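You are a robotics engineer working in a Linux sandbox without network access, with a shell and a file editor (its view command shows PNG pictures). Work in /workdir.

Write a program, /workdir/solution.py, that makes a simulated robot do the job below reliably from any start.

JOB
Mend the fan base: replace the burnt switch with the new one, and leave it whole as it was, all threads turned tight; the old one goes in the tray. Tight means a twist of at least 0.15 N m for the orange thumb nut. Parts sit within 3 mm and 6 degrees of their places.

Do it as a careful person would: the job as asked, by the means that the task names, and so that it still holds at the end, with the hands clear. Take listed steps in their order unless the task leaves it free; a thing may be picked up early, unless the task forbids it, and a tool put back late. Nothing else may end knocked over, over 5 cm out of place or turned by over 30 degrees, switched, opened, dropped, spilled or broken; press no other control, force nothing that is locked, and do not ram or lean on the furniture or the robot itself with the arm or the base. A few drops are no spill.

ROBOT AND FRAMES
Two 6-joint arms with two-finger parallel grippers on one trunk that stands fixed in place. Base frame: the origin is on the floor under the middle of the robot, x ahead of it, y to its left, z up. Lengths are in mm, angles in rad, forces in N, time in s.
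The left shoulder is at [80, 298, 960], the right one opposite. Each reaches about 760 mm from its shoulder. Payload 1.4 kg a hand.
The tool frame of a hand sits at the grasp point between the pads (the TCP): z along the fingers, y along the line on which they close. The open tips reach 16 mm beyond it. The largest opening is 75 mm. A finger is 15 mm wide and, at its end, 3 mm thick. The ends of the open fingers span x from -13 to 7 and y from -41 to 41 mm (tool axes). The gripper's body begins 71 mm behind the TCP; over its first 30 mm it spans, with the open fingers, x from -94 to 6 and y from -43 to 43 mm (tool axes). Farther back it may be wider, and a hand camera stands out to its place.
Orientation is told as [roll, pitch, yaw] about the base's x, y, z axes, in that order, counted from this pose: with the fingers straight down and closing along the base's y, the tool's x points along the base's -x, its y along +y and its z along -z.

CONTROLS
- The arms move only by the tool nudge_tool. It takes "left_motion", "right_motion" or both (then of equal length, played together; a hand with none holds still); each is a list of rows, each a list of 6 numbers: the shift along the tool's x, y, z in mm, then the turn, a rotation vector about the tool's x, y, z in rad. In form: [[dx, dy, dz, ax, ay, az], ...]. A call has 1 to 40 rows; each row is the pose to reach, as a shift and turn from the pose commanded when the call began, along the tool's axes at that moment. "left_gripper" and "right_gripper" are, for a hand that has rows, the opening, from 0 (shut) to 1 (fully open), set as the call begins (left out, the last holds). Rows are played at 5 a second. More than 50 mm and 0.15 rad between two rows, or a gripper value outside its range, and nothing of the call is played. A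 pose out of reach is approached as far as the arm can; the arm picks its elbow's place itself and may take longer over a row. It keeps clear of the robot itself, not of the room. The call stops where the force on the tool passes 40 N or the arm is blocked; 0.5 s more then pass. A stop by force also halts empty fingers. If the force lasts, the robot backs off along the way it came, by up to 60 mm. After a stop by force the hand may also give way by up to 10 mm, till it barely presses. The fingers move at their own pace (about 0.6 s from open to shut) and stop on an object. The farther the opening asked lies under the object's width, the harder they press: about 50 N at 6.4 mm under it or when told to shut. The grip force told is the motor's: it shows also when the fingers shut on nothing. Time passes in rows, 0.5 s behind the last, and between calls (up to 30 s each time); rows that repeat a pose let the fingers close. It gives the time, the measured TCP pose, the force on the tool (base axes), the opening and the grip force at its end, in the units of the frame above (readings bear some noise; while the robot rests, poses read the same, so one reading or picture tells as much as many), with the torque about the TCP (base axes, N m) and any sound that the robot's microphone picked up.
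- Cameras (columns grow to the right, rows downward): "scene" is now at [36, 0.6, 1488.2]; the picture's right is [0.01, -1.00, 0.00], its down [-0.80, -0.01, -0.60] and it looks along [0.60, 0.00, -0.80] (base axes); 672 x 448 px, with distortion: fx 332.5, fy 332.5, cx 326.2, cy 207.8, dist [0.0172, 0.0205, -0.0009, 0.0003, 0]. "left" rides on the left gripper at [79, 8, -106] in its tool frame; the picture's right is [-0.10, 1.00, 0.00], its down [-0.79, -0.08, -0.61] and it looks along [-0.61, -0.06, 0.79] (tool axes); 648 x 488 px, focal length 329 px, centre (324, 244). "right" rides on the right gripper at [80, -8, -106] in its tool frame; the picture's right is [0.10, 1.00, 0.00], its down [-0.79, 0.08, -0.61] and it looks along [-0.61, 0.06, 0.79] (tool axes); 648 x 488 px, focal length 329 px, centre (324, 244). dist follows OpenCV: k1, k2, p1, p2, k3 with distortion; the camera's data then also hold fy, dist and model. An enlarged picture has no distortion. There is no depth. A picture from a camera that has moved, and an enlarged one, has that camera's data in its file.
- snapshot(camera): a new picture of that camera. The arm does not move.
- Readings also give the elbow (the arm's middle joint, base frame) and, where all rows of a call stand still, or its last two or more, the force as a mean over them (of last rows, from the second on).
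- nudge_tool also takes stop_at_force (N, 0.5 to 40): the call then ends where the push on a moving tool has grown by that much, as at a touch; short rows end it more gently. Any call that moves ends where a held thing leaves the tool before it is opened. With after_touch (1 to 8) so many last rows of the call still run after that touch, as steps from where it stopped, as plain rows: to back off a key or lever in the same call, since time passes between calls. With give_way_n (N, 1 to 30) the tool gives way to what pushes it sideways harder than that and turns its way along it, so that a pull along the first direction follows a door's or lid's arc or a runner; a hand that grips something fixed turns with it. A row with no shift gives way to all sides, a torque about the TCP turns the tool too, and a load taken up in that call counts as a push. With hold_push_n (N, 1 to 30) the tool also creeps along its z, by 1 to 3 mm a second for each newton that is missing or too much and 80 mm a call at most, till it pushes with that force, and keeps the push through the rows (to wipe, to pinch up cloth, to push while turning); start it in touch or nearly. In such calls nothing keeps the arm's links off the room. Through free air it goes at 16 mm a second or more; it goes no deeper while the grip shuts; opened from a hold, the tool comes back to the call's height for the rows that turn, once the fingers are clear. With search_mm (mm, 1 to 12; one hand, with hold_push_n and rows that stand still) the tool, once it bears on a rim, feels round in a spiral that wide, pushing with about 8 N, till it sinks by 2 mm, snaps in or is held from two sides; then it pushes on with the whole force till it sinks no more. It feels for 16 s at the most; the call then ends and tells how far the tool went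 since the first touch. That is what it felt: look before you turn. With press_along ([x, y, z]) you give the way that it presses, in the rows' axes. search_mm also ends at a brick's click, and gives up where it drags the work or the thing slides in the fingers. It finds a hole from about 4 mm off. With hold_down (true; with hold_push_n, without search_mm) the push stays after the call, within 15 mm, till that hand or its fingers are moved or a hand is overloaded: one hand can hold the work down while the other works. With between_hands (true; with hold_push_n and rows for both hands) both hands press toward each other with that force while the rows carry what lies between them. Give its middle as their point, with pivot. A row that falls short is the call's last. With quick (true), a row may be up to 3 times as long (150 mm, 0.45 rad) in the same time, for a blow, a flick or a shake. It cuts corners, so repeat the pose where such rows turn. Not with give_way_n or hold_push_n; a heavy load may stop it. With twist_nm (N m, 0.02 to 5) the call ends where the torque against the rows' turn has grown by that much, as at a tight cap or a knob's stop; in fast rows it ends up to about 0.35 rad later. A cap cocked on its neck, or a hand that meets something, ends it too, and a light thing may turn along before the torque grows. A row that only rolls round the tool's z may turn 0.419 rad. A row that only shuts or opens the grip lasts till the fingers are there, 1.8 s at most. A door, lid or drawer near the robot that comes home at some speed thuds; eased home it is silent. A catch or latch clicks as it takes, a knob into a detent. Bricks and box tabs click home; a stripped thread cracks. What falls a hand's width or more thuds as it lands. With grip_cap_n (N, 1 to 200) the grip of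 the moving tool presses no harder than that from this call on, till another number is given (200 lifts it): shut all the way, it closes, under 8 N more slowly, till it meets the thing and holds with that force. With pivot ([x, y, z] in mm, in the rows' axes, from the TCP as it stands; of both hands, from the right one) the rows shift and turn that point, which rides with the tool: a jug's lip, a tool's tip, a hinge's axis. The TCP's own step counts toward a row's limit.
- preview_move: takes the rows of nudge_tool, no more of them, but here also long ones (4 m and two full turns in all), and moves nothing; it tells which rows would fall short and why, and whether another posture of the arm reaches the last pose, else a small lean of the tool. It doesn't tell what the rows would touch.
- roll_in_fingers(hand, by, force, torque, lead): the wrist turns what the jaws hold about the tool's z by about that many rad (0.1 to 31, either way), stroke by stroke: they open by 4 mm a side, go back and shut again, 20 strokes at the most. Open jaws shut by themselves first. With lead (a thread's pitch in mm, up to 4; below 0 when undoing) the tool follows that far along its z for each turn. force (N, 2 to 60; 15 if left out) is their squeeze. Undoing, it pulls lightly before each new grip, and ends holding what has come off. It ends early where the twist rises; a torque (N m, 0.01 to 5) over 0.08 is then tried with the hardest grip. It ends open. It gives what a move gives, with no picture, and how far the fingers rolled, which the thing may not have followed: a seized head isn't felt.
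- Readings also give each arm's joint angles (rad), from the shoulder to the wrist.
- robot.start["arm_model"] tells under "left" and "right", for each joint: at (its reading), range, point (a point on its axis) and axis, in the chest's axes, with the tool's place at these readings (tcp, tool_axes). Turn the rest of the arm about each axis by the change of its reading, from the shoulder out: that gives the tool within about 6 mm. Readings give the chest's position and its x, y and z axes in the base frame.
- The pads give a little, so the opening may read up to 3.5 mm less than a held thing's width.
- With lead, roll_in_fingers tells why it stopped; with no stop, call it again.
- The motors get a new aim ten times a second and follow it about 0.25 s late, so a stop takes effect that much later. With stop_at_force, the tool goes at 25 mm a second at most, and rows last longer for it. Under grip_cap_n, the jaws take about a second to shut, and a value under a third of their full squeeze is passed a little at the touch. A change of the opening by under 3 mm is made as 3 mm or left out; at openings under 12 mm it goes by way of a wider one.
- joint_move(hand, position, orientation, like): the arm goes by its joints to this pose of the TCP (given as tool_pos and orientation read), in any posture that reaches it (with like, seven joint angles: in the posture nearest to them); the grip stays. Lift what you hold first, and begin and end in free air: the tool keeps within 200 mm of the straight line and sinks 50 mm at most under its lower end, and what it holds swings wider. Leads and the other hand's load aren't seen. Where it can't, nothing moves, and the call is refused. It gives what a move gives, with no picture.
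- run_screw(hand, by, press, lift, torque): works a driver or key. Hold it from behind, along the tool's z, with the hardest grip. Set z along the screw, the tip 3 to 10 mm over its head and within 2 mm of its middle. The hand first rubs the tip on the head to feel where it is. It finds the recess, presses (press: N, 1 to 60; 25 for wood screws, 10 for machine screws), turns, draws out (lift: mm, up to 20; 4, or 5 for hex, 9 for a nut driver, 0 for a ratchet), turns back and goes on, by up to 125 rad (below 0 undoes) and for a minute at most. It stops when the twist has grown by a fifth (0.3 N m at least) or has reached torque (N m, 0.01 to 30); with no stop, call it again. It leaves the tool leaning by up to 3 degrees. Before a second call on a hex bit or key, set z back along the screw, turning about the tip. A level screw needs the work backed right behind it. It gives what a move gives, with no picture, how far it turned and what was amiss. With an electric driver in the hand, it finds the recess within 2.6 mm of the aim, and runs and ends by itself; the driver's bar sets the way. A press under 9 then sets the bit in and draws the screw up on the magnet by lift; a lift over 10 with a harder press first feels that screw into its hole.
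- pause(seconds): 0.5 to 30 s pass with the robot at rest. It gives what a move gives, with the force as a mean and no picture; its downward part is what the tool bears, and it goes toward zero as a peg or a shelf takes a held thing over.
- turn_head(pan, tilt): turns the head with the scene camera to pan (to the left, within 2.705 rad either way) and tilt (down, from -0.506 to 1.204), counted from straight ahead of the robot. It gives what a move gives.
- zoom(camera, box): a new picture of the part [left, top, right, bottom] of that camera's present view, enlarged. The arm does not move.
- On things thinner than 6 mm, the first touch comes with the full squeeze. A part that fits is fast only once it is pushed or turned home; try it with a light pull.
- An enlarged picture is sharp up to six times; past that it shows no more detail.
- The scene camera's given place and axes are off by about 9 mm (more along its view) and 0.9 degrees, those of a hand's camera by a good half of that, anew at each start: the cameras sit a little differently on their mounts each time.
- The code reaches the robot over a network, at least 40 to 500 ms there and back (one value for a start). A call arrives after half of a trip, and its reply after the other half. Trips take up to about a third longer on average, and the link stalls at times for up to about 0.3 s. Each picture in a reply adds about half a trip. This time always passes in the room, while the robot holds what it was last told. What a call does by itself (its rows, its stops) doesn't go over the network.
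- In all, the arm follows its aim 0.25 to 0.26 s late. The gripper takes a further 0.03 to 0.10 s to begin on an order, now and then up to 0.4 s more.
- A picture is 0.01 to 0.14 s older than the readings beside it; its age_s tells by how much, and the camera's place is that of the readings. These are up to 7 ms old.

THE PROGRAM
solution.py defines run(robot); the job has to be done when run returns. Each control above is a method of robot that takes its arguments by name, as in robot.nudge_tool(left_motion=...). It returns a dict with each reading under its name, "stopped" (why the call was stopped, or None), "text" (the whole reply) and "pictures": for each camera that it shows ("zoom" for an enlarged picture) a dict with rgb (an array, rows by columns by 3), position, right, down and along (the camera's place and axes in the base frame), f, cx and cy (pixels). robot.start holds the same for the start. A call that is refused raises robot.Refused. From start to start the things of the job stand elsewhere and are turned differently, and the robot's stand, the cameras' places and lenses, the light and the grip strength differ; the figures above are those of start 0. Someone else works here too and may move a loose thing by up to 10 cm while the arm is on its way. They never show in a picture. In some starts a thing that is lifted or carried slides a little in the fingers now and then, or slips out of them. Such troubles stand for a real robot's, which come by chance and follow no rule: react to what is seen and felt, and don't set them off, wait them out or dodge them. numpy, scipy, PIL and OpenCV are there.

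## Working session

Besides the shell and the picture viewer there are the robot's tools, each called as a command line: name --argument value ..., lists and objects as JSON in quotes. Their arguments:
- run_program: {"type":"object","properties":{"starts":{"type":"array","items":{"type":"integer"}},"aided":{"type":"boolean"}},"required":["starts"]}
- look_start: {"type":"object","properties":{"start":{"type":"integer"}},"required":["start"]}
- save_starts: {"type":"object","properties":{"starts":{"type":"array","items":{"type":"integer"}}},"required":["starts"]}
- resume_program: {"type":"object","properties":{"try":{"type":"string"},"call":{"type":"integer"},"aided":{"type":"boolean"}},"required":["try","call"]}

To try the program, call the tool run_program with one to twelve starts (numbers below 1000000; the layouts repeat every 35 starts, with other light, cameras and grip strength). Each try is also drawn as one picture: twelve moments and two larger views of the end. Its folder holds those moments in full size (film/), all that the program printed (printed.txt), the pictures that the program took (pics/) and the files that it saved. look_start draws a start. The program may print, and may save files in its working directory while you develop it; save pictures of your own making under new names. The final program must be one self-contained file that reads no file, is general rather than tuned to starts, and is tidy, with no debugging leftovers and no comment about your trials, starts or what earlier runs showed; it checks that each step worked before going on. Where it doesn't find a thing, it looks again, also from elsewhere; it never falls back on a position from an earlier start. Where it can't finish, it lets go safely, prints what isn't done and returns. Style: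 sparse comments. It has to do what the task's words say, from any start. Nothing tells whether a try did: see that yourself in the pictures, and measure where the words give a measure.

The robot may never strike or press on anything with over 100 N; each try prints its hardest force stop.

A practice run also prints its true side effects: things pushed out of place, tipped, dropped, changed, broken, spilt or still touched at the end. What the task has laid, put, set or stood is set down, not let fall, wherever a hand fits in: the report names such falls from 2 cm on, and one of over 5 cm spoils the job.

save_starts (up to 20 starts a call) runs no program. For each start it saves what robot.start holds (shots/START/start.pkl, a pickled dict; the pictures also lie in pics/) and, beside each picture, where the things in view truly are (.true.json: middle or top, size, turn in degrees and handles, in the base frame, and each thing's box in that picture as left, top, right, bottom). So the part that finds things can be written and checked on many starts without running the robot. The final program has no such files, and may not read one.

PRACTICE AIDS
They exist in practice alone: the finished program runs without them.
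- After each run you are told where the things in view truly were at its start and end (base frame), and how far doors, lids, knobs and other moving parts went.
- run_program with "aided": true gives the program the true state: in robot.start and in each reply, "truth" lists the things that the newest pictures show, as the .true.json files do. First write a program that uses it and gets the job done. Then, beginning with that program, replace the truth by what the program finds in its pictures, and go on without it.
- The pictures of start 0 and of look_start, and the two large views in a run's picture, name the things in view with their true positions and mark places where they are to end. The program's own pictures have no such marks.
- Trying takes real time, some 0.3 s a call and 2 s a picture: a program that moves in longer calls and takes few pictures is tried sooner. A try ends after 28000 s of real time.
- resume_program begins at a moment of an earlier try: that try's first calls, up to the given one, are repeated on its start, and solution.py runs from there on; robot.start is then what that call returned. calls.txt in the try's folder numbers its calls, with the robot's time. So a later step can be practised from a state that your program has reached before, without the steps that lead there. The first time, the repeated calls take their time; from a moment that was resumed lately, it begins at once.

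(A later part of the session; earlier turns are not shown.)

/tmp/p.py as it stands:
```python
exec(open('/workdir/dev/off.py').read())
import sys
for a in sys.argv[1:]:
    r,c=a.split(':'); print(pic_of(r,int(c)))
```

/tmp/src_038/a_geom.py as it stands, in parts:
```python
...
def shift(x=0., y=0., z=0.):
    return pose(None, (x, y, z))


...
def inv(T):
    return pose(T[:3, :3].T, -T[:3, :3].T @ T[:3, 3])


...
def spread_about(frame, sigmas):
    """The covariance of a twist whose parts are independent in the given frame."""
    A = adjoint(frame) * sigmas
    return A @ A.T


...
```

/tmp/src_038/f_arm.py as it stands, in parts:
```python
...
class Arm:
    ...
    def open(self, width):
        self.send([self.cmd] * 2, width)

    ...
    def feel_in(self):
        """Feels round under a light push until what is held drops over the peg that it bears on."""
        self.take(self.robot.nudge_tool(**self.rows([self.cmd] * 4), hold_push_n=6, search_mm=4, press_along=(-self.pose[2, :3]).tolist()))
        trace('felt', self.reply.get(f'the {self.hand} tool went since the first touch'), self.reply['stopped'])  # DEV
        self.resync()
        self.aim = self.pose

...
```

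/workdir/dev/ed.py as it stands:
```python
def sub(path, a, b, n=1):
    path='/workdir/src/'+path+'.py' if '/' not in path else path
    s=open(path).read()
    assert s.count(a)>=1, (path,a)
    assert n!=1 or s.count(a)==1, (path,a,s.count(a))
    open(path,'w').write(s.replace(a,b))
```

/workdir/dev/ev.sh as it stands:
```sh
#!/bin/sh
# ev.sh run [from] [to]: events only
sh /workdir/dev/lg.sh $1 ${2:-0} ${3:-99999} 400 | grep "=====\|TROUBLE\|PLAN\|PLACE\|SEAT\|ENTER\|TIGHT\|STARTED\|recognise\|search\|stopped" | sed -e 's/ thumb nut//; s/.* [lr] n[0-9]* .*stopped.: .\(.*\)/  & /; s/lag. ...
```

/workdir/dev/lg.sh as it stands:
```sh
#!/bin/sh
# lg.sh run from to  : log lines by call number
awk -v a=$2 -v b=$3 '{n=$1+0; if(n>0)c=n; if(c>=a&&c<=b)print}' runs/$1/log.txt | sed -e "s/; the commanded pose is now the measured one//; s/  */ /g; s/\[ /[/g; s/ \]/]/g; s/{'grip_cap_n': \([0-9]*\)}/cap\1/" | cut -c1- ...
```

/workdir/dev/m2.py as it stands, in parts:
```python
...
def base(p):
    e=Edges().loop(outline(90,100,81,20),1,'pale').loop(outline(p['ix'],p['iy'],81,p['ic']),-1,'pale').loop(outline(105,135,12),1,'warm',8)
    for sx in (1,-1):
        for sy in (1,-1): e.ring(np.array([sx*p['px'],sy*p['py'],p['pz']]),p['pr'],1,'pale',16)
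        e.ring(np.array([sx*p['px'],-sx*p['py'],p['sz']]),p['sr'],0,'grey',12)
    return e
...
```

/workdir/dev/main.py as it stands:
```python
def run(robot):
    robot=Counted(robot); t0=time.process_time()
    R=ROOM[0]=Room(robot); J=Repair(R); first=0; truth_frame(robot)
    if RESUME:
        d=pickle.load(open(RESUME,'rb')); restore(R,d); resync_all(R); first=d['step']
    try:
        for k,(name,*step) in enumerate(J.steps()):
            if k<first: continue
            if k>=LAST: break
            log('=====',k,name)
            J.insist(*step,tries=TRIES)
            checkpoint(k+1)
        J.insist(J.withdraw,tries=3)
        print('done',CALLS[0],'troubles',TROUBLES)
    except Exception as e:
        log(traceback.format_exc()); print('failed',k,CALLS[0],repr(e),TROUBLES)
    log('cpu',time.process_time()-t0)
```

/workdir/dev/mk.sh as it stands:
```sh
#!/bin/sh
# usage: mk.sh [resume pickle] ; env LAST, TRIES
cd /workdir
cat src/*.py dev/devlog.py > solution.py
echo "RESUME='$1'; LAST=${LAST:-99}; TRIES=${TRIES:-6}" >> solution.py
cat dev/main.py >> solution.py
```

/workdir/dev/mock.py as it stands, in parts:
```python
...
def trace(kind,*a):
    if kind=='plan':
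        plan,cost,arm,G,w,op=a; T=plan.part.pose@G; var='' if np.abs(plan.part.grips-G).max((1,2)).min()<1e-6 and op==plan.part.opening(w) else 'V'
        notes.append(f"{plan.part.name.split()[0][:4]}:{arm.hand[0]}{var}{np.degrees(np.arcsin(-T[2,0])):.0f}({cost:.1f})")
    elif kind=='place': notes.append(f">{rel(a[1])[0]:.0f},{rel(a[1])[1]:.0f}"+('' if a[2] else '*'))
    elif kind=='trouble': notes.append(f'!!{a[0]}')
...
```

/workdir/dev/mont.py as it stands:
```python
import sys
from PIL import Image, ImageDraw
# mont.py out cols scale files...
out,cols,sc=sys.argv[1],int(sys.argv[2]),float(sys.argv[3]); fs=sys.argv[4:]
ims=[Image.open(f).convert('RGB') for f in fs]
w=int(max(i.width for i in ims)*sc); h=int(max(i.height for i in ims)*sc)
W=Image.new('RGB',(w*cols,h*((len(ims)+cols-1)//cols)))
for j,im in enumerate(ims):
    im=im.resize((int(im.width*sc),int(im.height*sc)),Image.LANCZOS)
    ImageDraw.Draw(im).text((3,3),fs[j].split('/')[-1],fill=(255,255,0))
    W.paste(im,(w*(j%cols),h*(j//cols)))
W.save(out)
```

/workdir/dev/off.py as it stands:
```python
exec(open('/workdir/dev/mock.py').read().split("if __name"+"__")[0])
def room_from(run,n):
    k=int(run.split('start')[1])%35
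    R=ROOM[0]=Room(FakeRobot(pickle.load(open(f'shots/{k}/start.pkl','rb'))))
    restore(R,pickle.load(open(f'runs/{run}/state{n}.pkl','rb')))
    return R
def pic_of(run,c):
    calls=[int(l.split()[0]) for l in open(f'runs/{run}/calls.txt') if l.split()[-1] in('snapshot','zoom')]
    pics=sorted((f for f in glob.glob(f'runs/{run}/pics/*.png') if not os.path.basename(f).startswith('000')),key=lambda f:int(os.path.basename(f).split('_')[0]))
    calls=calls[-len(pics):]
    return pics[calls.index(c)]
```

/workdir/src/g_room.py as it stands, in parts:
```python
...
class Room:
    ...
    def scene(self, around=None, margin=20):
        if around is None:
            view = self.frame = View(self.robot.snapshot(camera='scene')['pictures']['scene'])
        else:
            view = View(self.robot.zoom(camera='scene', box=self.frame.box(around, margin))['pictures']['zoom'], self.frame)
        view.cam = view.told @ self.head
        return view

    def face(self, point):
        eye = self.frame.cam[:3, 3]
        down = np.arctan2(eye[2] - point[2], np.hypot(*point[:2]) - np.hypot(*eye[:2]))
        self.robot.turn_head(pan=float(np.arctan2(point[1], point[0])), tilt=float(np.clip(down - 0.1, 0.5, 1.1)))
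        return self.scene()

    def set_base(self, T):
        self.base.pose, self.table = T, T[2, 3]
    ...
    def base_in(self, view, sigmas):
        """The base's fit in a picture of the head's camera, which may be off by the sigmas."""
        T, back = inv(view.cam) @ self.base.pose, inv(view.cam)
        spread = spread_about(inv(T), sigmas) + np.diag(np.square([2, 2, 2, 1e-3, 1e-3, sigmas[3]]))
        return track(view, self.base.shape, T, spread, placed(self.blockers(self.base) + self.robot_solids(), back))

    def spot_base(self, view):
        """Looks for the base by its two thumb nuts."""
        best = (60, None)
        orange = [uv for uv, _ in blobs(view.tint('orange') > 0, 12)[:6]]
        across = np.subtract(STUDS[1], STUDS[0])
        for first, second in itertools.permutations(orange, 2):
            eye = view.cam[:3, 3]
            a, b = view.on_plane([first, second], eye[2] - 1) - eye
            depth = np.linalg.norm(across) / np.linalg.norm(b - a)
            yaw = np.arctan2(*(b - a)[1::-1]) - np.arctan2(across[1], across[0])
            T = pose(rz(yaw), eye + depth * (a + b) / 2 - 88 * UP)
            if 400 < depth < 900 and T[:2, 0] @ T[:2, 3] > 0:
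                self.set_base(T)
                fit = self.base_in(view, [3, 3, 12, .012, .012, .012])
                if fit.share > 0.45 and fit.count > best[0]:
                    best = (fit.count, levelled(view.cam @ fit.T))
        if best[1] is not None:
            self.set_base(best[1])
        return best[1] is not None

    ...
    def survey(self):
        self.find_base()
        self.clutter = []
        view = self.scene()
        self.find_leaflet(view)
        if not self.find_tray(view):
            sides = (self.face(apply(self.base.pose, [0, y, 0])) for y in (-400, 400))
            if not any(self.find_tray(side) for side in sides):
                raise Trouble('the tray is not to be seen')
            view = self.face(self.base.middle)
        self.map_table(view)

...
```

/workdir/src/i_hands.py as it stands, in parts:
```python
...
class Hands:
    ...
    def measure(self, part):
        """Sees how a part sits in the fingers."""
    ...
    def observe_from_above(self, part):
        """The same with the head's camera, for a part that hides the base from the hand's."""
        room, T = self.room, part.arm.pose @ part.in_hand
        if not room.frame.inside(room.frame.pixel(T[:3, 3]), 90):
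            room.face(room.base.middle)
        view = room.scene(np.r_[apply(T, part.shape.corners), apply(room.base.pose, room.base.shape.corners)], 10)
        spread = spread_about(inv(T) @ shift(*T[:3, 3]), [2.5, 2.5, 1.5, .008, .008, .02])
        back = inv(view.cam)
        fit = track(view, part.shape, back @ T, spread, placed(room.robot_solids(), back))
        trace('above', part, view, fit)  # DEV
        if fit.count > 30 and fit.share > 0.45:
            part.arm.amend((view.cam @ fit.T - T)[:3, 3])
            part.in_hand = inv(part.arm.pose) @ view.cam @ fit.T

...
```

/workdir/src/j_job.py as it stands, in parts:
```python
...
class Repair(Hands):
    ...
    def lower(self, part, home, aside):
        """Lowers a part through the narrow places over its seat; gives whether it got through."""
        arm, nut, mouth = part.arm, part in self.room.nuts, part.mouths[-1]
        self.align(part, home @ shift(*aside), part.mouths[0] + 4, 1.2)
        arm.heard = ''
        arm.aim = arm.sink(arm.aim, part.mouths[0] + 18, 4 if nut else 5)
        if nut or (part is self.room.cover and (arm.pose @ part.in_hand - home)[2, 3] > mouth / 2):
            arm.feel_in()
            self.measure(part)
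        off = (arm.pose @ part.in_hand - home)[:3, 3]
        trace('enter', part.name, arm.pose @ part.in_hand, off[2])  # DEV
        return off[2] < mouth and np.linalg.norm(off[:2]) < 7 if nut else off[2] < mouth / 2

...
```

```bash
cd /workdir; python - <<'EOF'
exec(open('/workdir/dev/ed.py').read())
sub('g_room',"""        return self.scene()

    def set_base""","""        view = self.scene()
        if self.top.any():
            self.register(view)
        return view

    def set_base""")
sub('g_room','''    def spot_base(self, view):''','''    def register(self, view):
        """Corrects the head's camera by the base, if the picture shows it."""
        fit = self.base_in(view, [3, 3, 3, .008, .008, .008])
        trace('register', fit.share, fit.count, (view.cam @ fit.T - self.base.pose)[:3, 3].round(1))  # DEV
        if fit.share > 0.6 and fit.count > 60:
            view.cam = self.base.pose @ inv(fit.T)
            self.head = inv(view.told) @ view.cam

    def spot_base(self, view):''')
sub('i_hands',"""        spread = spread_about(inv(T) @ shift(*T[:3, 3]), [2.5""","""        room.register(view)
        spread = spread_about(inv(T) @ shift(*T[:3, 3]), [2.5""")
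sub('j_job',"""        if nut or (part is self.room.cover and (arm.pose @ part.in_hand - home)[2, 3] > mouth / 2):
            arm.feel_in()
            self.measure(part)
""","""        for _ in part.mouths:
            if nut or (part is self.room.cover and (arm.pose @ part.in_hand - home)[2, 3] > mouth / 2):
                arm.feel_in()
                self.measure(part)
""")
EOF
(python dev/mock.py 0 5 > /tmp/a.txt 2>&1 &  python dev/mock.py 30 31 > /tmp/b.txt 2>&1; wait); cut -c1-900 /tmp/a.txt /tmp/b.txt; LAST=1 sh dev/mk.sh
```

```text
0 [530. 150.] nea:l25/176 >-150,86 far:l30/64 >-150,-106 cove:l-0(1.8) >-86,278 batt:l-0(2.6) >-166,-10 burn:l35(2.3) >13,-249 new:r-5(9.3) >-94,-363* new:l50(5.7) >-147,-159* new:l5(0.3) >0,-4 batt:l-0(0.2) >0,0 cove:l-0(0.2) near:l-10(0.2) >-56,68 far:l25(0.9) >56,-68 22s
5 [ 410. -127.] nea:r5/160 >-153,-2 far:r-10/104 >129,-172 cove:r-0(2.7) >254,-342 batt:r10(2.9) >-176,111 burn:r5(0.2) >27,-240 new:rV-9(20.2) >110,-360* new:r-30(6.0) >147,-274* new:r5(0.1) >0,-4 batt:r10(0.1) >0,0 cove:r-0(0.0) near:r-0(0.0) >-56,68 far:r15(0.1) >56,-68 24s
30 [430. 100.] nea:l25/176 >-98,168 far:l10/160 >94,168 cove:l-0(1.4) >-2,280 batt:l-0(2.3) >-98,472 burn:r25(0.8) >96,-300 new:r20(8.8) >-12,-243* new:r-35(5.3) >-40,-183* new:l15(0.4) >0,-4 batt:l0(0.1) >0,0 cove:l-0(0.0) near:l15(0.2) >-56,68 far:l15(0.2) >56,-68 32s
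31 [530. 150.] nea:l25/176 >26,182 far:l30/64 >-150,54 cove:l-0(1.8) >-86,262 batt:l-0(3.1) >-134,422 burn:l35(2.3) >1,-264 new:r50(5.3) >-152,-64* new:l5(0.3) >0,-4 batt:l0(0.2) >0,0 cove:l-0(0.2) near:l10(0.3) >-56,68 far:l30(1.1) >56,-68 17s
```

run_program --starts '[65]' --aided true

```text
start 65: the program ran to its end; ended at 50 s after 16 calls; force stops 0; side effects: none; picture: runs/040_start65/film.png
truly, at the start (base frame, mm): black base cover middle [430.0, 100.0, 838.0], turned -90.0 degrees; new switch middle [512.0, -92.0, 748.0], turned -77.0 degrees; orange thumb nut middle [374.0, 168.0, 828.0], turned -90.0 degrees; orange thumb nut middle [486.0, 32.0, 828.0], turned -90.0 degrees; scrap top [520.0, -200.0, 744.0], turned -90.0 degrees; switch block middle [320.0, -140.0, 745.0], turned -90.0 degrees; tray middle [520.0, -200.0, 754.0], turned -90.0 degrees
truly, at the end (base frame, mm): black base cover middle [430.0, 100.0, 838.0], turned -90.0 degrees; new switch middle [512.0, -92.0, 748.0], turned -77.0 degrees; orange thumb nut middle [374.0, 168.0, 828.0], turned -90.0 degrees; orange thumb nut middle [486.0, 32.0, 828.0], turned -90.0 degrees; scrap top [520.0, -200.0, 744.0], turned -90.0 degrees; bulb housing middle [410.0, -748.0, 781.0], turned -65.0 degrees; bulb housing middle [410.0, -830.0, 781.0], turned -105.0 degrees
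done 16 troubles []
```

```bash
cd /workdir; TRIES=12 sh dev/mk.sh; rm -rf /tmp/src_041; cp -r src /tmp/src_041; df -h /workdir | tail -1; du -sh runs
```

```text
/dev/vda        252G  6.7G   75G   9% /
5.0G	runs
```

run_program --starts '[65,66,67,68,69,75,81,86,89,93,96,82]' --aided true

```text
start 65: the program ran to its end; ended at 1515 s after 838 calls; force stops 0; side effects: none; picture: runs/041_start65/film.png
truly, at the start (base frame, mm): black base cover middle [430.0, 100.0, 838.0], turned -90.0 degrees; new switch middle [512.0, -92.0, 748.0], turned -77.0 degrees; orange thumb nut middle [374.0, 168.0, 828.0], turned -90.0 degrees; orange thumb nut middle [486.0, 32.0, 828.0], turned -90.0 degrees; scrap top [520.0, -200.0, 744.0], turned -90.0 degrees; switch block middle [320.0, -140.0, 745.0], turned -90.0 degrees; tray middle [520.0, -200.0, 754.0], turned -90.0 degrees
truly, at the end (base frame, mm): black base cover middle [429.0, 99.0, 838.0], turned -90.0 degrees; orange thumb nut middle [374.0, 168.0, 828.0], turned 139.0 degrees; orange thumb nut middle [486.0, 32.0, 828.0], turned -148.0 degrees; burnt switch middle [521.0, -200.0, 755.0], turned -180.0 degrees; scrap top [520.0, -200.0, 744.0], turned -90.0 degrees; bulb housing middle [410.0, -748.0, 781.0], turned -65.0 degrees; bulb housing middle [410.0, -830.0, 781.0], turned -105.0 degrees
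done 838 troubles []

start 66: the program ran to its end; ended at 2728 s after 1280 calls; force stops 0; side effects: none; picture: runs/041_start66/film.png
truly, at the start (base frame, mm): black base cover middle [530.0, 150.0, 838.0], turned -90.0 degrees; new switch middle [383.0, 37.0, 748.0], turned -60.0 degrees; orange thumb nut middle [474.0, 218.0, 828.0], turned -90.0 degrees; orange thumb nut middle [586.0, 82.0, 828.0], turned -90.0 degrees; scrap top [535.0, -118.0, 744.0], turned -107.0 degrees; switch block middle [420.0, -90.0, 745.0], turned -90.0 degrees; tray middle [535.0, -118.0, 754.0], turned -107.0 degrees
truly, at the end (base frame, mm): black base cover middle [530.0, 150.0, 838.0], turned -91.0 degrees; orange thumb nut middle [474.0, 218.0, 828.0], turned -23.0 degrees; orange thumb nut middle [586.0, 82.0, 828.0], turned -91.0 degrees; burnt switch middle [537.0, -119.0, 755.0], turned -32.0 degrees; scrap top [537.0, -119.0, 744.0], turned -107.0 degrees; bulb housing middle [510.0, -698.0, 781.0], turned -65.0 degrees
done 1280 troubles [1125]

start 67: the program ran to its end; ended at 1596 s after 890 calls; force stops 0; side effects: none; picture: runs/041_start67/film.png
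truly, at the start (base frame, mm): black base cover middle [530.0, 200.0, 838.0], turned -90.0 degrees; new switch middle [349.0, 164.0, 748.0], turned 152.0 degrees; orange thumb nut middle [474.0, 268.0, 828.0], turned -90.0 degrees; orange thumb nut middle [586.0, 132.0, 828.0], turned -90.0 degrees; scrap top [545.0, -2.0, 744.0], turned 98.0 degrees; switch block middle [420.0, -40.0, 745.0], turned -90.0 degrees; tray middle [545.0, -2.0, 754.0], turned 98.0 degrees
truly, at the end (base frame, mm): black base cover middle [530.0, 200.0, 838.0], turned -89.0 degrees; orange thumb nut middle [474.0, 268.0, 828.0], turned -11.0 degrees; orange thumb nut middle [586.0, 132.0, 828.0], turned -92.0 degrees; burnt switch middle [543.0, -1.0, 755.0], turned -22.0 degrees; scrap top [545.0, -2.0, 744.0], turned 98.0 degrees; bulb housing middle [510.0, -648.0, 781.0], turned -65.0 degrees; bulb housing middle [510.0, -730.0, 781.0], turned -105.0 degrees; housing board middle [510.0, -730.0, 751.0], turned -90.0 degrees
done 890 troubles []

start 68: the program ran to its end; ended at 1747 s after 913 calls; force stops 0; side effects: none; picture: runs/041_start68/film.png
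truly, at the start (base frame, mm): black base cover middle [430.0, 150.0, 838.0], turned -90.0 degrees; new switch middle [260.0, -185.0, 748.0], turned 7.0 degrees; orange thumb nut middle [374.0, 218.0, 828.0], turned -90.0 degrees; orange thumb nut middle [486.0, 82.0, 828.0], turned -90.0 degrees; scrap top [410.0, -108.0, 744.0], turned 93.0 degrees; tray middle [410.0, -108.0, 754.0], turned 93.0 degrees; switch block middle [289.0, -124.0, 745.0], turned -90.0 degrees; leaflet middle [711.0, 199.0, 873.0], turned -80.0 degrees
truly, at the end (base frame, mm): black base cover middle [430.0, 150.0, 838.0], turned -90.0 degrees; orange thumb nut middle [374.0, 218.0, 828.0], turned 79.0 degrees; orange thumb nut middle [486.0, 82.0, 828.0], turned 42.0 degrees; burnt switch middle [409.0, -107.0, 755.0], turned -87.0 degrees; scrap top [410.0, -108.0, 744.0], turned 93.0 degrees; bulb housing middle [410.0, -698.0, 781.0], turned -65.0 degrees; housing board middle [410.0, -780.0, 751.0], turned -90.0 degrees
done 913 troubles []

start 69: the program ran to its end; ended at 1576 s after 857 calls; force stops 0; side effects: none; picture: runs/041_start69/film.png
truly, at the start (base frame, mm): black base cover middle [530.0, 200.0, 838.0], turned -90.0 degrees; new switch middle [379.0, 212.0, 748.0], turned 151.0 degrees; orange thumb nut middle [474.0, 268.0, 828.0], turned -90.0 degrees; orange thumb nut middle [586.0, 132.0, 828.0], turned -90.0 degrees; scrap top [595.0, -1.0, 744.0], turned -179.0 degrees; switch block middle [420.0, -40.0, 745.0], turned -90.0 degrees; bulb housing middle [510.0, -648.0, 781.0], turned -65.0 degrees; tray middle [595.0, -1.0, 754.0], turned -179.0 degrees
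truly, at the end (base frame, mm): black base cover middle [531.0, 199.0, 838.0], turned -90.0 degrees; orange thumb nut middle [474.0, 268.0, 828.0], turned -78.0 degrees; orange thumb nut middle [586.0, 132.0, 828.0], turned -134.0 degrees; burnt switch middle [594.0, -5.0, 755.0], turned -14.0 degrees; scrap top [597.0, -2.0, 744.0], turned -179.0 degrees; bulb housing middle [510.0, -648.0, 781.0], turned -65.0 degrees; bulb housing middle [510.0, -730.0, 781.0], turned -105.0 degrees; housing board middle [510.0, -730.0, 751.0], turned -90.0 degrees
done 857 troubles []

start 75: the program ran to its end; ended at 1165 s after 389 calls; force stops 0; side effects: none; picture: runs/041_start75/film.png
truly, at the start (base frame, mm): black base cover middle [410.0, -127.0, 838.0], turned -135.0 degrees; new switch middle [193.0, -272.0, 748.0], turned -147.0 degrees; orange thumb nut middle [419.0, -40.0, 828.0], turned -135.0 degrees; orange thumb nut middle [402.0, -215.0, 828.0], turned -135.0 degrees; scrap top [258.0, -323.0, 744.0], turned -128.0 degrees; tray middle [258.0, -323.0, 754.0], turned -128.0 degrees; switch block middle [163.0, -219.0, 745.0], turned -135.0 degrees; leaflet middle [589.0, -303.0, 873.0], turned -128.0 degrees
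truly, at the end (base frame, mm): black base cover middle [410.0, -127.0, 838.0], turned -135.0 degrees; new switch middle [193.0, -272.0, 748.0], turned -147.0 degrees; orange thumb nut middle [419.0, -40.0, 828.0], turned -135.0 degrees; orange thumb nut middle [402.0, -215.0, 828.0], turned -135.0 degrees; scrap top [258.0, -323.0, 744.0], turned -128.0 degrees; tray middle [258.0, -323.0, 754.0], turned -128.0 degrees; leaflet middle [589.0, -303.0, 873.0], turned -128.0 degrees; switch block middle [163.0, -219.0, 745.0], turned -135.0 degrees
failed 0 389 Trouble(Trouble('the new switch is not to be found')) [33, 65, 97, 130, 163, 196, 229, 261, 294, 327, 359, 388]

start 81: the program ran to its end; ended at 1719 s after 872 calls; force stops 0; side effects: none; picture: runs/041_start81/film.png
truly, at the start (base frame, mm): black base cover middle [445.0, -163.0, 838.0], turned -135.0 degrees; new switch middle [225.0, -146.0, 748.0], turned -124.0 degrees; orange thumb nut middle [454.0, -75.0, 828.0], turned -135.0 degrees; orange thumb nut middle [437.0, -250.0, 828.0], turned -135.0 degrees; scrap top [315.0, -333.0, 744.0], turned -86.0 degrees; tray middle [315.0, -333.0, 754.0], turned -86.0 degrees; switch block middle [198.0, -255.0, 745.0], turned -135.0 degrees
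truly, at the end (base frame, mm): black base cover middle [445.0, -163.0, 838.0], turned -135.0 degrees; new switch middle [438.0, -170.0, 784.0], turned -135.0 degrees; orange thumb nut middle [454.0, -75.0, 828.0], turned -65.0 degrees; orange thumb nut middle [437.0, -250.0, 828.0], turned -153.0 degrees; burnt switch middle [316.0, -333.0, 755.0], turned -176.0 degrees; scrap top [315.0, -333.0, 744.0], turned -86.0 degrees; tray middle [315.0, -333.0, 754.0], turned -86.0 degrees; switch block middle [198.0, -255.0, 745.0], turned -135.0 degrees
done 872 troubles [233]

start 86: the program ran to its end; ended at 1336 s after 771 calls; force stops 0; side effects: none; picture: runs/041_start86/film.png
truly, at the start (base frame, mm): black base cover middle [375.0, -163.0, 838.0], turned -135.0 degrees; new switch middle [258.0, -300.0, 748.0], turned 135.0 degrees; orange thumb nut middle [383.0, -75.0, 828.0], turned -135.0 degrees; orange thumb nut middle [366.0, -250.0, 828.0], turned -135.0 degrees; scrap top [226.0, -438.0, 744.0], turned -135.0 degrees; tray middle [226.0, -438.0, 754.0], turned -135.0 degrees; leaflet middle [644.0, -320.0, 873.0], turned -134.0 degrees
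truly, at the end (base frame, mm): black base cover middle [375.0, -164.0, 838.0], turned -135.0 degrees; orange thumb nut middle [383.0, -75.0, 828.0], turned -99.0 degrees; orange thumb nut middle [366.0, -250.0, 828.0], turned 40.0 degrees; burnt switch middle [228.0, -439.0, 755.0], turned -150.0 degrees; scrap top [226.0, -438.0, 744.0], turned -135.0 degrees; tray middle [226.0, -438.0, 754.0], turned -135.0 degrees
done 771 troubles []

start 89: the program ran to its end; ended at 1469 s after 896 calls; force stops 0; side effects: none; picture: runs/041_start89/film.png
truly, at the start (base frame, mm): black base cover middle [410.0, -127.0, 838.0], turned -135.0 degrees; new switch middle [251.0, -222.0, 748.0], turned -177.0 degrees; orange thumb nut middle [419.0, -40.0, 828.0], turned -135.0 degrees; orange thumb nut middle [402.0, -215.0, 828.0], turned -135.0 degrees; scrap top [307.0, -321.0, 744.0], turned -81.0 degrees; tray middle [307.0, -321.0, 754.0], turned -81.0 degrees; switch block middle [163.0, -219.0, 745.0], turned -135.0 degrees
truly, at the end (base frame, mm): black base cover middle [409.0, -128.0, 838.0], turned -135.0 degrees; orange thumb nut middle [419.0, -40.0, 828.0], turned -55.0 degrees; orange thumb nut middle [402.0, -215.0, 828.0], turned 112.0 degrees; burnt switch middle [309.0, -320.0, 755.0], turned 100.0 degrees; scrap top [307.0, -321.0, 744.0], turned -81.0 degrees; tray middle [307.0, -321.0, 754.0], turned -81.0 degrees; switch block middle [163.0, -219.0, 745.0], turned -135.0 degrees
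done 896 troubles []

start 93: the program ran to its end; ended at 1423 s after 739 calls; force stops 0; side effects: none; picture: runs/041_start93/film.png
truly, at the start (base frame, mm): black base cover middle [445.0, -163.0, 838.0], turned -135.0 degrees; new switch middle [211.0, -136.0, 748.0], turned 171.0 degrees; orange thumb nut middle [454.0, -75.0, 828.0], turned -135.0 degrees; orange thumb nut middle [437.0, -250.0, 828.0], turned -135.0 degrees; scrap top [276.0, -335.0, 744.0], turned 4.0 degrees; tray middle [276.0, -335.0, 754.0], turned 4.0 degrees; switch block middle [198.0, -255.0, 745.0], turned -135.0 degrees; leaflet middle [665.0, -372.0, 873.0], turned -145.0 degrees
truly, at the end (base frame, mm): black base cover middle [446.0, -162.0, 838.0], turned -135.0 degrees; orange thumb nut middle [454.0, -75.0, 828.0], turned 67.0 degrees; orange thumb nut middle [437.0, -250.0, 828.0], turned 65.0 degrees; burnt switch middle [277.0, -334.0, 755.0], turned -101.0 degrees; scrap top [276.0, -335.0, 744.0], turned 4.0 degrees; tray middle [276.0, -335.0, 754.0], turned 4.0 degrees; switch block middle [198.0, -255.0, 745.0], turned -135.0 degrees
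done 739 troubles []

start 96: the program ran to its end; ended at 2593 s after 1493 calls; force stops 0; side effects: none; picture: runs/041_start96/film.png
truly, at the start (base frame, mm): black base cover middle [410.0, -127.0, 838.0], turned -135.0 degrees; new switch middle [242.0, -56.0, 748.0], turned -172.0 degrees; orange thumb nut middle [419.0, -40.0, 828.0], turned -135.0 degrees; orange thumb nut middle [402.0, -215.0, 828.0], turned -135.0 degrees; scrap top [262.0, -403.0, 744.0], turned -135.0 degrees; switch block middle [163.0, -219.0, 745.0], turned -135.0 degrees; tray middle [262.0, -403.0, 754.0], turned -135.0 degrees; leaflet middle [577.0, -375.0, 873.0], turned -141.0 degrees
truly, at the end (base frame, mm): black base cover middle [409.0, -128.0, 838.0], turned -135.0 degrees; new switch middle [403.0, -134.0, 784.0], turned -134.0 degrees; orange thumb nut middle [419.0, -40.0, 828.0], turned 2.0 degrees; orange thumb nut middle [402.0, -215.0, 828.0], turned 172.0 degrees; burnt switch middle [262.0, -405.0, 755.0], turned -120.0 degrees; scrap top [262.0, -403.0, 744.0], turned -135.0 degrees; tray middle [262.0, -403.0, 754.0], turned -135.0 degrees; leaflet middle [577.0, -375.0, 873.0], turned -141.0 degrees; switch block middle [163.0, -219.0, 745.0], turned -135.0 degrees
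done 1493 troubles [180, 210, 282, 293, 304, 313, 321, 327, 335, 345, 355, 365, 561, 598, 623]

start 82: the program ran to its end; ended at 1682 s after 872 calls; force stops 0; side effects: none; picture: runs/041_start82/film.png
truly, at the start (base frame, mm): black base cover middle [480.0, 200.0, 838.0], turned -90.0 degrees; new switch middle [459.0, -181.0, 748.0], turned 168.0 degrees; orange thumb nut middle [424.0, 268.0, 828.0], turned -90.0 degrees; orange thumb nut middle [536.0, 132.0, 828.0], turned -90.0 degrees; scrap top [519.0, -33.0, 744.0], turned 18.0 degrees; switch block middle [370.0, -40.0, 745.0], turned -90.0 degrees; tray middle [519.0, -33.0, 754.0], turned 18.0 degrees
truly, at the end (base frame, mm): black base cover middle [481.0, 199.0, 838.0], turned -90.0 degrees; orange thumb nut middle [424.0, 268.0, 828.0], turned -43.0 degrees; orange thumb nut middle [536.0, 132.0, 828.0], turned -3.0 degrees; burnt switch middle [519.0, -32.0, 755.0], turned -42.0 degrees; scrap top [519.0, -33.0, 744.0], turned 18.0 degrees; bulb housing middle [460.0, -648.0, 781.0], turned -65.0 degrees; bulb housing middle [460.0, -730.0, 781.0], turned -105.0 degrees; housing board middle [460.0, -730.0, 751.0], turned -90.0 degrees
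done 872 troubles []
```

```bash
cd /workdir; sh dev/lg.sh 041_start75 0 66 150 | grep -v "sight fan base"; echo; sh dev/ev.sh 041_start96 0 720 150
```

```text
===== 0 find the parts
 0 mount left [74.12 6.14 -102.23] 0.77
 0 mount right [76.81 -9.29 -98.68] 0.86
 1 5 l n17 [253.6 500.6 1032.] lag [-3.2 -2. -0.2] [-0.2 0.7 -0.4] F [-1.4 -0.9 -0.7] M [-0.06 -0.01 -0.03] w 75.2 
 2 9 r n19 [253.5 -501.1 1032.9] lag [-3.3 1.5 0.7] [0.2 0.5 0.3] F [-1.2 1.6 -1.4] M [0.02 0. 0.] w 75.2 
 7 search leaflet 1.0 [252.7 3.9 -0.2] tilt 0.0 yaw 7.1
 7 search tray 0.89 [28.9 -245.2 0.5] tilt 0.0 yaw 96.2
 9 REGISTER 0.7911832946635731 341 [0.9 0.5 -2.7]
 10 22 r n27 g75 [-19.9 -31.8 207.4] lag [-0.5 -0.1 -0.3] [0.2 0.1 -0.6] F [-2.2 -1.3 -0.8] M [-0.02 0.03 -0.05] w 75.2 
 12 26 r n14 g75 [87. -14.3 138.4] lag [-1.1 -1. 1.7] [-0.3 -0.1 -0.5] F [-0.2 0.1 0.6] M [-0.03 0.01 -0.03] w 75.2 
 14 33 r n27 [156. -365.9 291.4] lag [-0.7 0.4 -0.1] [-0.4 -0. 0.2] F [-1.4 1.3 -1.6] M [-0.04 -0.02 0.01] w 75.2 
 15 42 l n39 g75 [-71.7 2.5 188.5] lag [2.1 -0.1 1.4] [-0.2 -0.3 0.6] F [-1.9 2.5 -0.6] M [-0.01 -0.01 0.03] w 75.2 
 17 46 l n18 g75 [-89.2 138.2 79.1] lag [-2.3 3.5 0.6] [0.8 0.4 0.6] F [-2.7 1.2 0.1] M [0.07 0.01 0.03] w 75.2 
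 19 55 l n36 [-559.1 331. 292.1] lag [1.9 -0.8 -0.] [-0.1 -0.4 -0.6] F [-1.2 -1.2 -1.2] M [0.01 -0.08 0.01] w 75.2 
 20 60 r n23 g75 [45.4 -160.2 81.6] lag [-2.5 -1.4 -1.5] [-0.5 0.6 -0.6] F [0.4 -0.1 0.5] M [-0.01 0.05 -0.07] w 75.2 
 22 66 r n22 g75 [76.7 -175.3 83.2] lag [0.7 1.2 -0.3] [0.4 -0.3 0.6] F [-2.1 -0.6 -0.] M [0.05 -0.02 0.06] w 75.2 
 24 69 r n11 g75 [11.4 -249.2 82.9] lag [1.8 0. -1.] [-0.3 -0.3 -0.6] F [1.5 0.7 -0.8] M [-0.03 -0.03 -0.01] w 75.2 
 26 75 r n21 [156.8 -365.7 289.9] lag [-0.3 -0.5 -1.6] [-0.3 0.1 -0.3] F [-0.2 -0.1 -0.8] M [-0.01 -0.01 -0.02] w 75.2 
 27 83 l n37 g75 [-32.8 168.3 188.3] lag [-2.3 2.1 0.5] [0.2 0.2 0.8] F [-3. 1.8 -0.7] M [0.03 -0.01 0.04] w 75.2 
 29 86 l n10 g75 [13.6 183.2 188.] lag [1.3 0.2 0.3] [-0. -0.1 0.6] F [-2.8 1.4 -0.3] M [0.01 0. 0.06] w 75.2 
 31 96 l n39 [-561.2 334.8 292.2] lag [-0.7 2.6 0.6] [0.6 0.2 0.5] F [-1.3 -1.2 -1.2] M [0.01 0.04 0.05] w 75.2 
 32 101 r n19 g75 [279.1 -280.6 102.] lag [-4.5 -0.3 -2.] [-0.2 0.8 -0.9] F [-1.6 1.2 0.] M [0.01 0.06 -0.07] w 75.2 
 33 TROUBLE the new switch is not to be found
 34 103 r n2 g75 [274.9 -277.9 99.5] lag [-4.3 -0.3 -2.] [-0.2 0.8 -0.9] F [-1.6 1.3 0.4] M [0.03 0.03 -0.03] w 75.2 
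 35 104 r n1 [278.6 -277.5 103.5] lag [-1.5 -2.6 -2.9] [-0.5 0.3 -0.8] F [-0.6 0. -1.1] M [-0.04 0.01 -0.04] w 75.2 
 36 105 r n1 [278.3 -277.4 106.] lag [-1.6 -2.3 -3.4] [-0.3 0.4 -0.6] F [0.2 -0.1 -0.7] M [0. 0. -0.05] w 75.2 
 37 106 r n4 [278.2 -276.9 121.1] lag [0.3 0.4 -4.9] [-0. -0. 0.] F [-0.4 0.8 -1.3] M [-0.02 -0.03 -0.02] w 75.2 
 38 111 r n18 [155.6 -362.1 288.3] lag [1.3 -0.5 -0.8] [0.3 -0.5 0.7] F [-0.2 0.3 -1.3] M [-0.01 -0.01 0.04] w 75.2 
 40 REGISTER 0.7633410672853829 329 [0.5 -0.5 -1.3]
 41 119 r n28 g75 [84.9 3.7 139.8] lag [-0.6 2.4 0.7] [0.7 -0. -0.7] F [-3.4 -0.2 -0.5] M [0.04 -0.05 -0.03] w 75.2 
 43 122 r n11 g75 [91.5 -59.9 137.6] lag [-1.8 2.2 -1.6] [0.3 0.7 -0.5] F [2.8 1. -0.3] M [0. 0. -0.05] w 75.2 
 45 recognise new switch 0.6 0.16 
 46 132 r n25 [154.6 -364.4 289.4] lag [-1.5 -0.9 -0.] [-0.6 0.2 0.6] F [-1.3 1.2 -1.1] M [0. 0.01 0.04] w 75.2 
 47 139 l n29 g75 [-226.5 189.7 80.5] lag [-0.8 0.2 0.5] [0. 0. 0.4] F [-0.5 0.4 0.1] M [0. 0.01 0.04] w 75.2 
 49 144 l n18 g75 [-87. 138.6 79.5] lag [-0.5 2.2 1.] [0.4 0.2 0.6] F [-0.8 0.4 0.6] M [0.05 0.03 0.02] w 75.2 
 51 153 l n36 [-561.4 336.2 291.9] lag [1.1 0. -0.7] [-0.1 -0.4 -0.5] F [-1. -1.3 -1.5] M [-0.02 -0.05 -0.02] w 75.2 
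 52 158 r n23 g75 [45.4 -160.1 82.8] lag [-2.5 -1.4 -0.2] [-0.4 0.6 -0.4] F [-0.8 0.3 0.6] M [-0.01 0.02 -0.03] w 75.2 
 54 164 r n22 g75 [76.8 -175.9 83.2] lag [0.3 0.7 -0.3] [0.3 -0.5 0.7] F [-1.8 -0.4 0.3] M [0.02 0. 0.07] w 75.2 
 56 167 r n11 g75 [17.5 -244.8 80.2] lag [2.2 -0.3 -0.9] [-0.5 -0.7 -0.5] F [-0.1 0.4 0.4] M [0.01 -0.02 -0.05] w 75.2 
 58 173 r n21 [159.2 -364. 289.1] lag [1.6 -1.4 -1.8] [-0.2 0.2 -0.2] F [0.7 -0.4 -0.2] M [0.03 -0.01 -0.03] w 75.2 
 59 181 l n37 g75 [-31.7 168.4 189.4] lag [-1.5 1.4 1.7] [0.2 0.1 0.6] F [-2.9 2.1 -0.5] M [0.01 0.02 0.03] w 75.2 
 61 184 l n11 g75 [13.9 183.3 190.7] lag [1.5 0. 2.9] [-0.2 -0.7 0.6] F [-4. 2.2 -1.] M [-0.01 -0.05 0.03] w 75.2 
 63 194 l n39 [-561.9 335.4 292.5] lag [-1.2 1.6 -0.2] [0.5 0.1 0.4] F [-1.3 -1.3 -1.2] M [0.04 0.01 0.01] w 75.2 
 64 199 r n19 g75 [259.7 -278.2 96.4] lag [-2.1 0.4 0.1] [0.2 0.7 -0.8] F [-0.6 0.3 0.9] M [-0.01 0.03 -0.03] w 75.2 
 65 TROUBLE the new switch is not to be found
 66 201 r n2 g75 [256.9 -277.1 96.8] lag [-2. 0.5 0.] [0.2 0.7 -0.8] F [-0.7 0.1 0.6] M [0.02 0.04 -0.04] w 75.2 

===== 0 find the parts
 7 search leaflet 1.0 [295.5 -56.4 -1.1] tilt 0.0 yaw -5.5
 7 search tray 0.77 [88.4 -299.7 -0.1] tilt 0.0 yaw 90.0
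 10 recognise new switch 0.71 0.87 [-160. -65.1 1.2] tilt 93.7 yaw -127.8 TRUE [-169. -68.6 8.] t90 err [1.7 1.5 -7.1]
 15 recognise new switch 0.75 0.85 [-162.6 -65. 5.7] tilt 89.6 yaw -126.1 TRUE [-169. -68.6 8.] t90 err [-1. 1.5 -2.2]
===== 1 take off the near
 69 PLACE near [-156.9 109. -0.5] tilt 0.0 yaw 149.8 True
===== 2 take off the far
 146 PLACE far [45.8 -185.8 -0.5] tilt 0.0 yaw 59.8 True
===== 3 take off the cover
 162 PLAN cover from [0. 0. 80.] tilt 0.0 yaw 0.0 right width 37 59 roll 0 lean 50 cost 6.43 stops
   179 535 r n7 [0.7 3.4 163.5] ST 'stopped in row 7 (right hand): the held thing left the tool', 'stopped in row 7 (right hand)': 'the held thing lef
 180 TROUBLE the right arm: stopped in row 7 (right hand): the held thing left the tool
 186 search cover 0.5 
 189 search cover 0.5 
 190 recognise cover 0.55 0.85 
 191 recognise cover 0.63 0.37 
 192 recognise cover 0.65 0.34 
 194 search cover 0.5 
 199 search cover 0.5 
 202 search cover 0.5 
 204 search cover 0.5 
 207 search cover 0.5 
 210 search cover 0.5 
 210 TROUBLE the cover is not to be found
 212 search cover 0.5 
 215 search cover 0.5 
 216 recognise cover 0.63 0.73 [-3.9 -2.3 89.6] tilt 0.3 yaw 179.8 TRUE [0.7 -0.7 98.] t0 err [-4.6 -1.6 10.1]
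 216 PLAN cover from [-3.9 -2.3 89.6] tilt 0.3 yaw -0.2 left width 37 59 roll -8 lean -20 cost 6.49 stops
 220 PLAN cover from [0. 0. 80.] tilt 0.0 yaw 0.0 right width 37 59 roll 0 lean 50 cost 7.97 stops
 242 PLACE cover [-122.3 301.2 4.] tilt 0.0 yaw -0.2 True
===== 4 take out the battery
 259 PLAN battery from [0. 0. 63.] tilt 0.0 yaw 0.0 right width 30.6 52.6 roll 0 lean 50 cost 14.19 stops
 280 PLACE battery [137.7 243.8 3.] tilt 0.0 yaw -30.2 True
   281 770 r n26 [134.6 237.2 68.2] ST 'stopped in row 26 (right hand): the arm was blocked (hand on something outside)', 'stops so far': 1, 'stopped 
 282 TROUBLE the right arm: stopped in row 26 (right hand): the arm was blocked (hand on something outside)
 291 PLACE battery [137.7 243.8 3.] tilt 0.0 yaw -15.2 True
   292 786 r n11 [133.8 234.5 64.6] ST 'stopped in row 11 (right hand): the arm was blocked (hand on something outside)', 'stops so far': 2, 'stopped 
 293 TROUBLE the right arm: stopped in row 11 (right hand): the arm was blocked (hand on something outside)
 302 PLACE battery [137.7 243.8 3.] tilt 0.0 yaw -30.2 True
   303 801 r n11 [136.1 237.9 68.7] ST 'stopped in row 11 (right hand): the arm was blocked (hand on something outside)', 'stops so far': 3, 'stopped 
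 304 TROUBLE the right arm: stopped in row 11 (right hand): the arm was blocked (hand on something outside)
 311 PLACE battery [137.7 243.8 3.] tilt 0.0 yaw -15.2 True
   312 814 r n10 [130.9 233. 63.1] ST 'stopped in row 10 (right hand): the arm was blocked (hand on something outside)', 'stops so far': 4, 'stopped i
 313 TROUBLE the right arm: stopped in row 10 (right hand): the arm was blocked (hand on something outside)
 318 PLACE battery [137.7 243.8 3.] tilt 0.0 yaw -45.2 True
 321 TROUBLE the battery has slid in the fingers
 325 PLACE battery [137.7 243.8 3.] tilt 0.0 yaw -30.2 True
   326 836 r n11 [134.3 236.8 64.4] ST 'stopped in row 11 (right hand): the arm was blocked (hand on something outside)', 'stops so far': 5, 'stopped 
 327 TROUBLE the right arm: stopped in row 11 (right hand): the arm was blocked (hand on something outside)
 333 PLACE battery [137.7 243.8 3.] tilt 0.0 yaw -15.2 True
   334 847 r n10 [130.2 235. 63.4] ST 'stopped in row 10 (right hand): the arm was blocked (hand on something outside)', 'stops so far': 6, 'stopped i
 335 TROUBLE the right arm: stopped in row 10 (right hand): the arm was blocked (hand on something outside)
 343 PLACE battery [137.7 243.8 3.] tilt 0.0 yaw -30.2 True
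   344 862 r n11 [135.4 237.3 66.9] ST 'stopped in row 11 (right hand): the arm was blocked (hand on something outside)', 'stops so far': 7, 'stopped 
 345 TROUBLE the right arm: stopped in row 11 (right hand): the arm was blocked (hand on something outside)
 353 PLACE battery [137.7 243.8 3.] tilt 0.0 yaw -15.2 True
   354 876 r n10 [130.5 232.4 61.7] ST 'stopped in row 10 (right hand): the arm was blocked (hand on something outside)', 'stops so far': 8, 'stopped 
 355 TROUBLE the right arm: stopped in row 10 (right hand): the arm was blocked (hand on something outside)
 363 PLACE battery [137.7 243.8 3.] tilt 0.0 yaw -30.2 True
   364 890 r n11 [135.1 233.3 63.9] ST 'stopped in row 11 (right hand): the arm was blocked (hand on something outside)', 'stops so far': 9, 'stopped 
 365 TROUBLE the right arm: stopped in row 11 (right hand): the arm was blocked (hand on something outside)
 373 PLACE battery [137.7 243.8 3.] tilt 0.0 yaw -15.2 True
===== 5 put the burnt switch in the tray
 397 PLAN burnt switch from [0. -4. 39.] tilt 0.0 yaw -90.0 right width 16.0 30.0 roll 0 lean 5 cost 0.21 
 421 PLACE burnt switch [86.9 -293.8 11.1] tilt 0.0 yaw -75.0 True
===== 6 fit the new switch
 439 PLAN new switch from [-162.7 -66.1 8.2] tilt 90.0 yaw -126.8 left width 34.0 48.0 roll 0 lean 50 cost 6.43 stops
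 459 PLACE new switch [-163.2 64.2 7.1] tilt 5.0 yaw -0.2 False
 479 PLAN new switch from [-164.1 66.9 7.1] tilt 0.0 yaw 0.4 right width 16.0 30.0 roll 0 lean 5 cost 0.16 
 500 PLACE new switch [0. -4. 39.] tilt 0.0 yaw -90.0 True
 516 ENTER new switch [-0.5 -3.9 38.7] tilt 0.5 yaw -89.5 -0.2602299057888331
 527 SEAT new switch True 0.0
===== 7 put the battery back
 527 PLAN battery from [141.3 254.5 3.] tilt 0.0 yaw -13.6 right width 30.6 52.6 roll 0 lean 50 cost 12.93 stops
 559 PLACE battery [0. 0. 63.] tilt 0.0 yaw 0.0 True
   560 1169 r n27 [79.2 148.9 115.8] ST 'stopped in row 15 (right hand): the held thing left the tool', 'stops so far': 9, 'stopped in row 15 (right h
 561 TROUBLE the right arm: stopped in row 15 (right hand): the held thing left the tool
 568 search battery 0.5 
 571 search battery 0.7 [86.2 172.9 2.6] tilt 0.0 yaw 2.2
 571 PLAN battery from [86.2 172.9 3.] tilt 0.0 yaw 2.2 right width 30.6 52.6 roll 7 lean 30 cost 4.89 stops
 574 PLAN battery from [75.9 168.8 3.] tilt 0.0 yaw -7.2 right width 30.6 52.6 roll -7 lean 30 cost 6.39 stops
 598 TROUBLE the fingers missed the battery
 604 PLAN battery from [79.2 169.1 3.] tilt 0.0 yaw -3.4 right width 30.6 52.6 roll 0 lean 30 cost 7.68 stops
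 623 TROUBLE the fingers missed the battery
 629 PLAN battery from [76.8 171.8 3.] tilt 0.0 yaw -9.2 right width 30.6 52.6 roll 0 lean 20 cost 6.79 stops
 658 PLACE battery [0. 0. 63.] tilt 0.0 yaw 0.0 True
 684 ENTER battery [0.4 0.7 62.4] tilt 0.3 yaw -0.0 -0.616021071969385
 690 SEAT battery False 0.0
 690 PLAN battery from [0.1 3.6 60.9] tilt 0.1 yaw -0.1 right width 30.6 52.6 roll 0 lean 0 cost 0.08 
 693 PLAN battery from [0. 0. 63.] tilt 0.0 yaw 0.0 right width 30.6 52.6 roll 0 lean 0 cost 0.05 
 716 PLACE battery [0. 0. 63.] tilt 0.0 yaw 0.0 True
```

```bash
cd /workdir; python dev/mont.py /tmp/m.png 2 1 $(python /tmp/p.py 041_start75:7 041_start75:9 041_start75:21 041_start75:25); sh dev/lg.sh 041_start96 279 293 260
```

```text
 279 763 r n5 [-2.7 1.3 115.9] lag [-6.9 -1.2 -8.2] [-0.6 1.9 -0.1] F [-0.9 0.7 -5.2] M [0.09 -0.07 -0.01] w 30.6 
 280 measure battery 0.67 148 change [0.3 0.1 -0.3] [0.2 -0.1 -0.4] TRUE [-0.7 -6.4 98.] t2 err [-2. 1.4 21.8]
 280 likeness 0.57
 280 PLACE battery [137.7 243.8 3.] tilt 0.0 yaw -30.2 True
 281 770 r n26 [134.6 237.2 68.2] lag [-12.6 -3.9 19.1] [-1.6 3.2 0.8] F [1.2 0.7 7.5] M [-0.48 1.69 -0.08] w 30.6 {'stopped': 'stopped in row 26 (right hand): the arm was blocked (hand on something outside)', 'stops so far': 1, 'stopped in row 26 (right hand)
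 282 TROUBLE the right arm: stopped in row 26 (right hand): the arm was blocked (hand on something outside)
 283 773 r n2 g0 [134.3 236.3 68.7] lag [-0.9 -0.4 0.4] [-0.1 0.4 0.] F [-4.1 -2.1 -0.6] M [-0.08 0.35 -0.01] w 30.6 cap40 {'stops so far': 1}
 284 774 r n1 [134.1 233.9 67.9] lag [-2.7 -2. -5.4] [-0.4 1.1 0.] F [2.6 1.1 -2.4] M [-0.06 0.08 -0.02] w 30.6 {'stops so far': 1}
 285 775 r n1 [133.2 231.4 67.6] lag [-5.1 -3.1 -8.8] [-0.7 1.7 0.] F [-4. -2.3 -4.1] M [0.01 -0.05 -0.04] w 30.6 {'stops so far': 1}
 286 776 r n1 [132.9 232.1 70.6] lag [-4.8 -2.4 -8.7] [-0.7 1.7 0.1] F [-4. -1.4 -3.] M [0.02 -0.06 -0.02] w 30.6 {'stops so far': 1}
 287 777 r n1 [132.4 231.3 71.6] lag [-5.7 -2.6 -10.8] [-0.8 2. 0.] F [-2.9 -1.8 -3.7] M [0. -0.04 -0.01] w 30.6 {'stops so far': 1}
 288 778 r n1 [131.6 231.1 72.5] lag [-6.4 -2.2 -12.9] [-0.8 2.2 0.2] F [-1.6 0.7 -4.9] M [0.01 -0.09 0.] w 30.6 {'stops so far': 1}
 289 779 r n1 [131.8 230. 72.9] lag [-7. -3.1 -15.5] [-0.9 2.4 0.1] F [0. -0.2 -4.8] M [0.06 -0.06 0.] w 30.6 {'stops so far': 1}
 290 780 r n1 [132. 231.8 78.4] lag [-5.7 -2. -13.] [-0.8 2.1 0.2] F [2.9 1.5 -5.2] M [0. -0.02 -0.03] w 30.6 {'stops so far': 1}
 291 782 r n3 [130.4 228.3 95.3] lag [-3.5 -1.3 -3.2] [-0.5 1.2 -0.1] F [1. 0.7 -3.4] M [0.02 -0.04 0.] w 30.6 {'stops so far': 1}
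 291 PLACE battery [137.7 243.8 3.] tilt 0.0 yaw -15.2 True
 292 786 r n11 [133.8 234.5 64.6] lag [-14.6 -6.8 15.3] [-1. 4.7 -2.7] F [-5.2 -0.3 32.4] M [-0.6 1.09 -0.09] w 30.6 {'stopped': 'stopped in row 11 (right hand): the arm was blocked (hand on something outside)', 'stops so far': 2, 'stopped in row 11 (right han
 293 TROUBLE the right arm: stopped in row 11 (right hand): the arm was blocked (hand on something outside)
```

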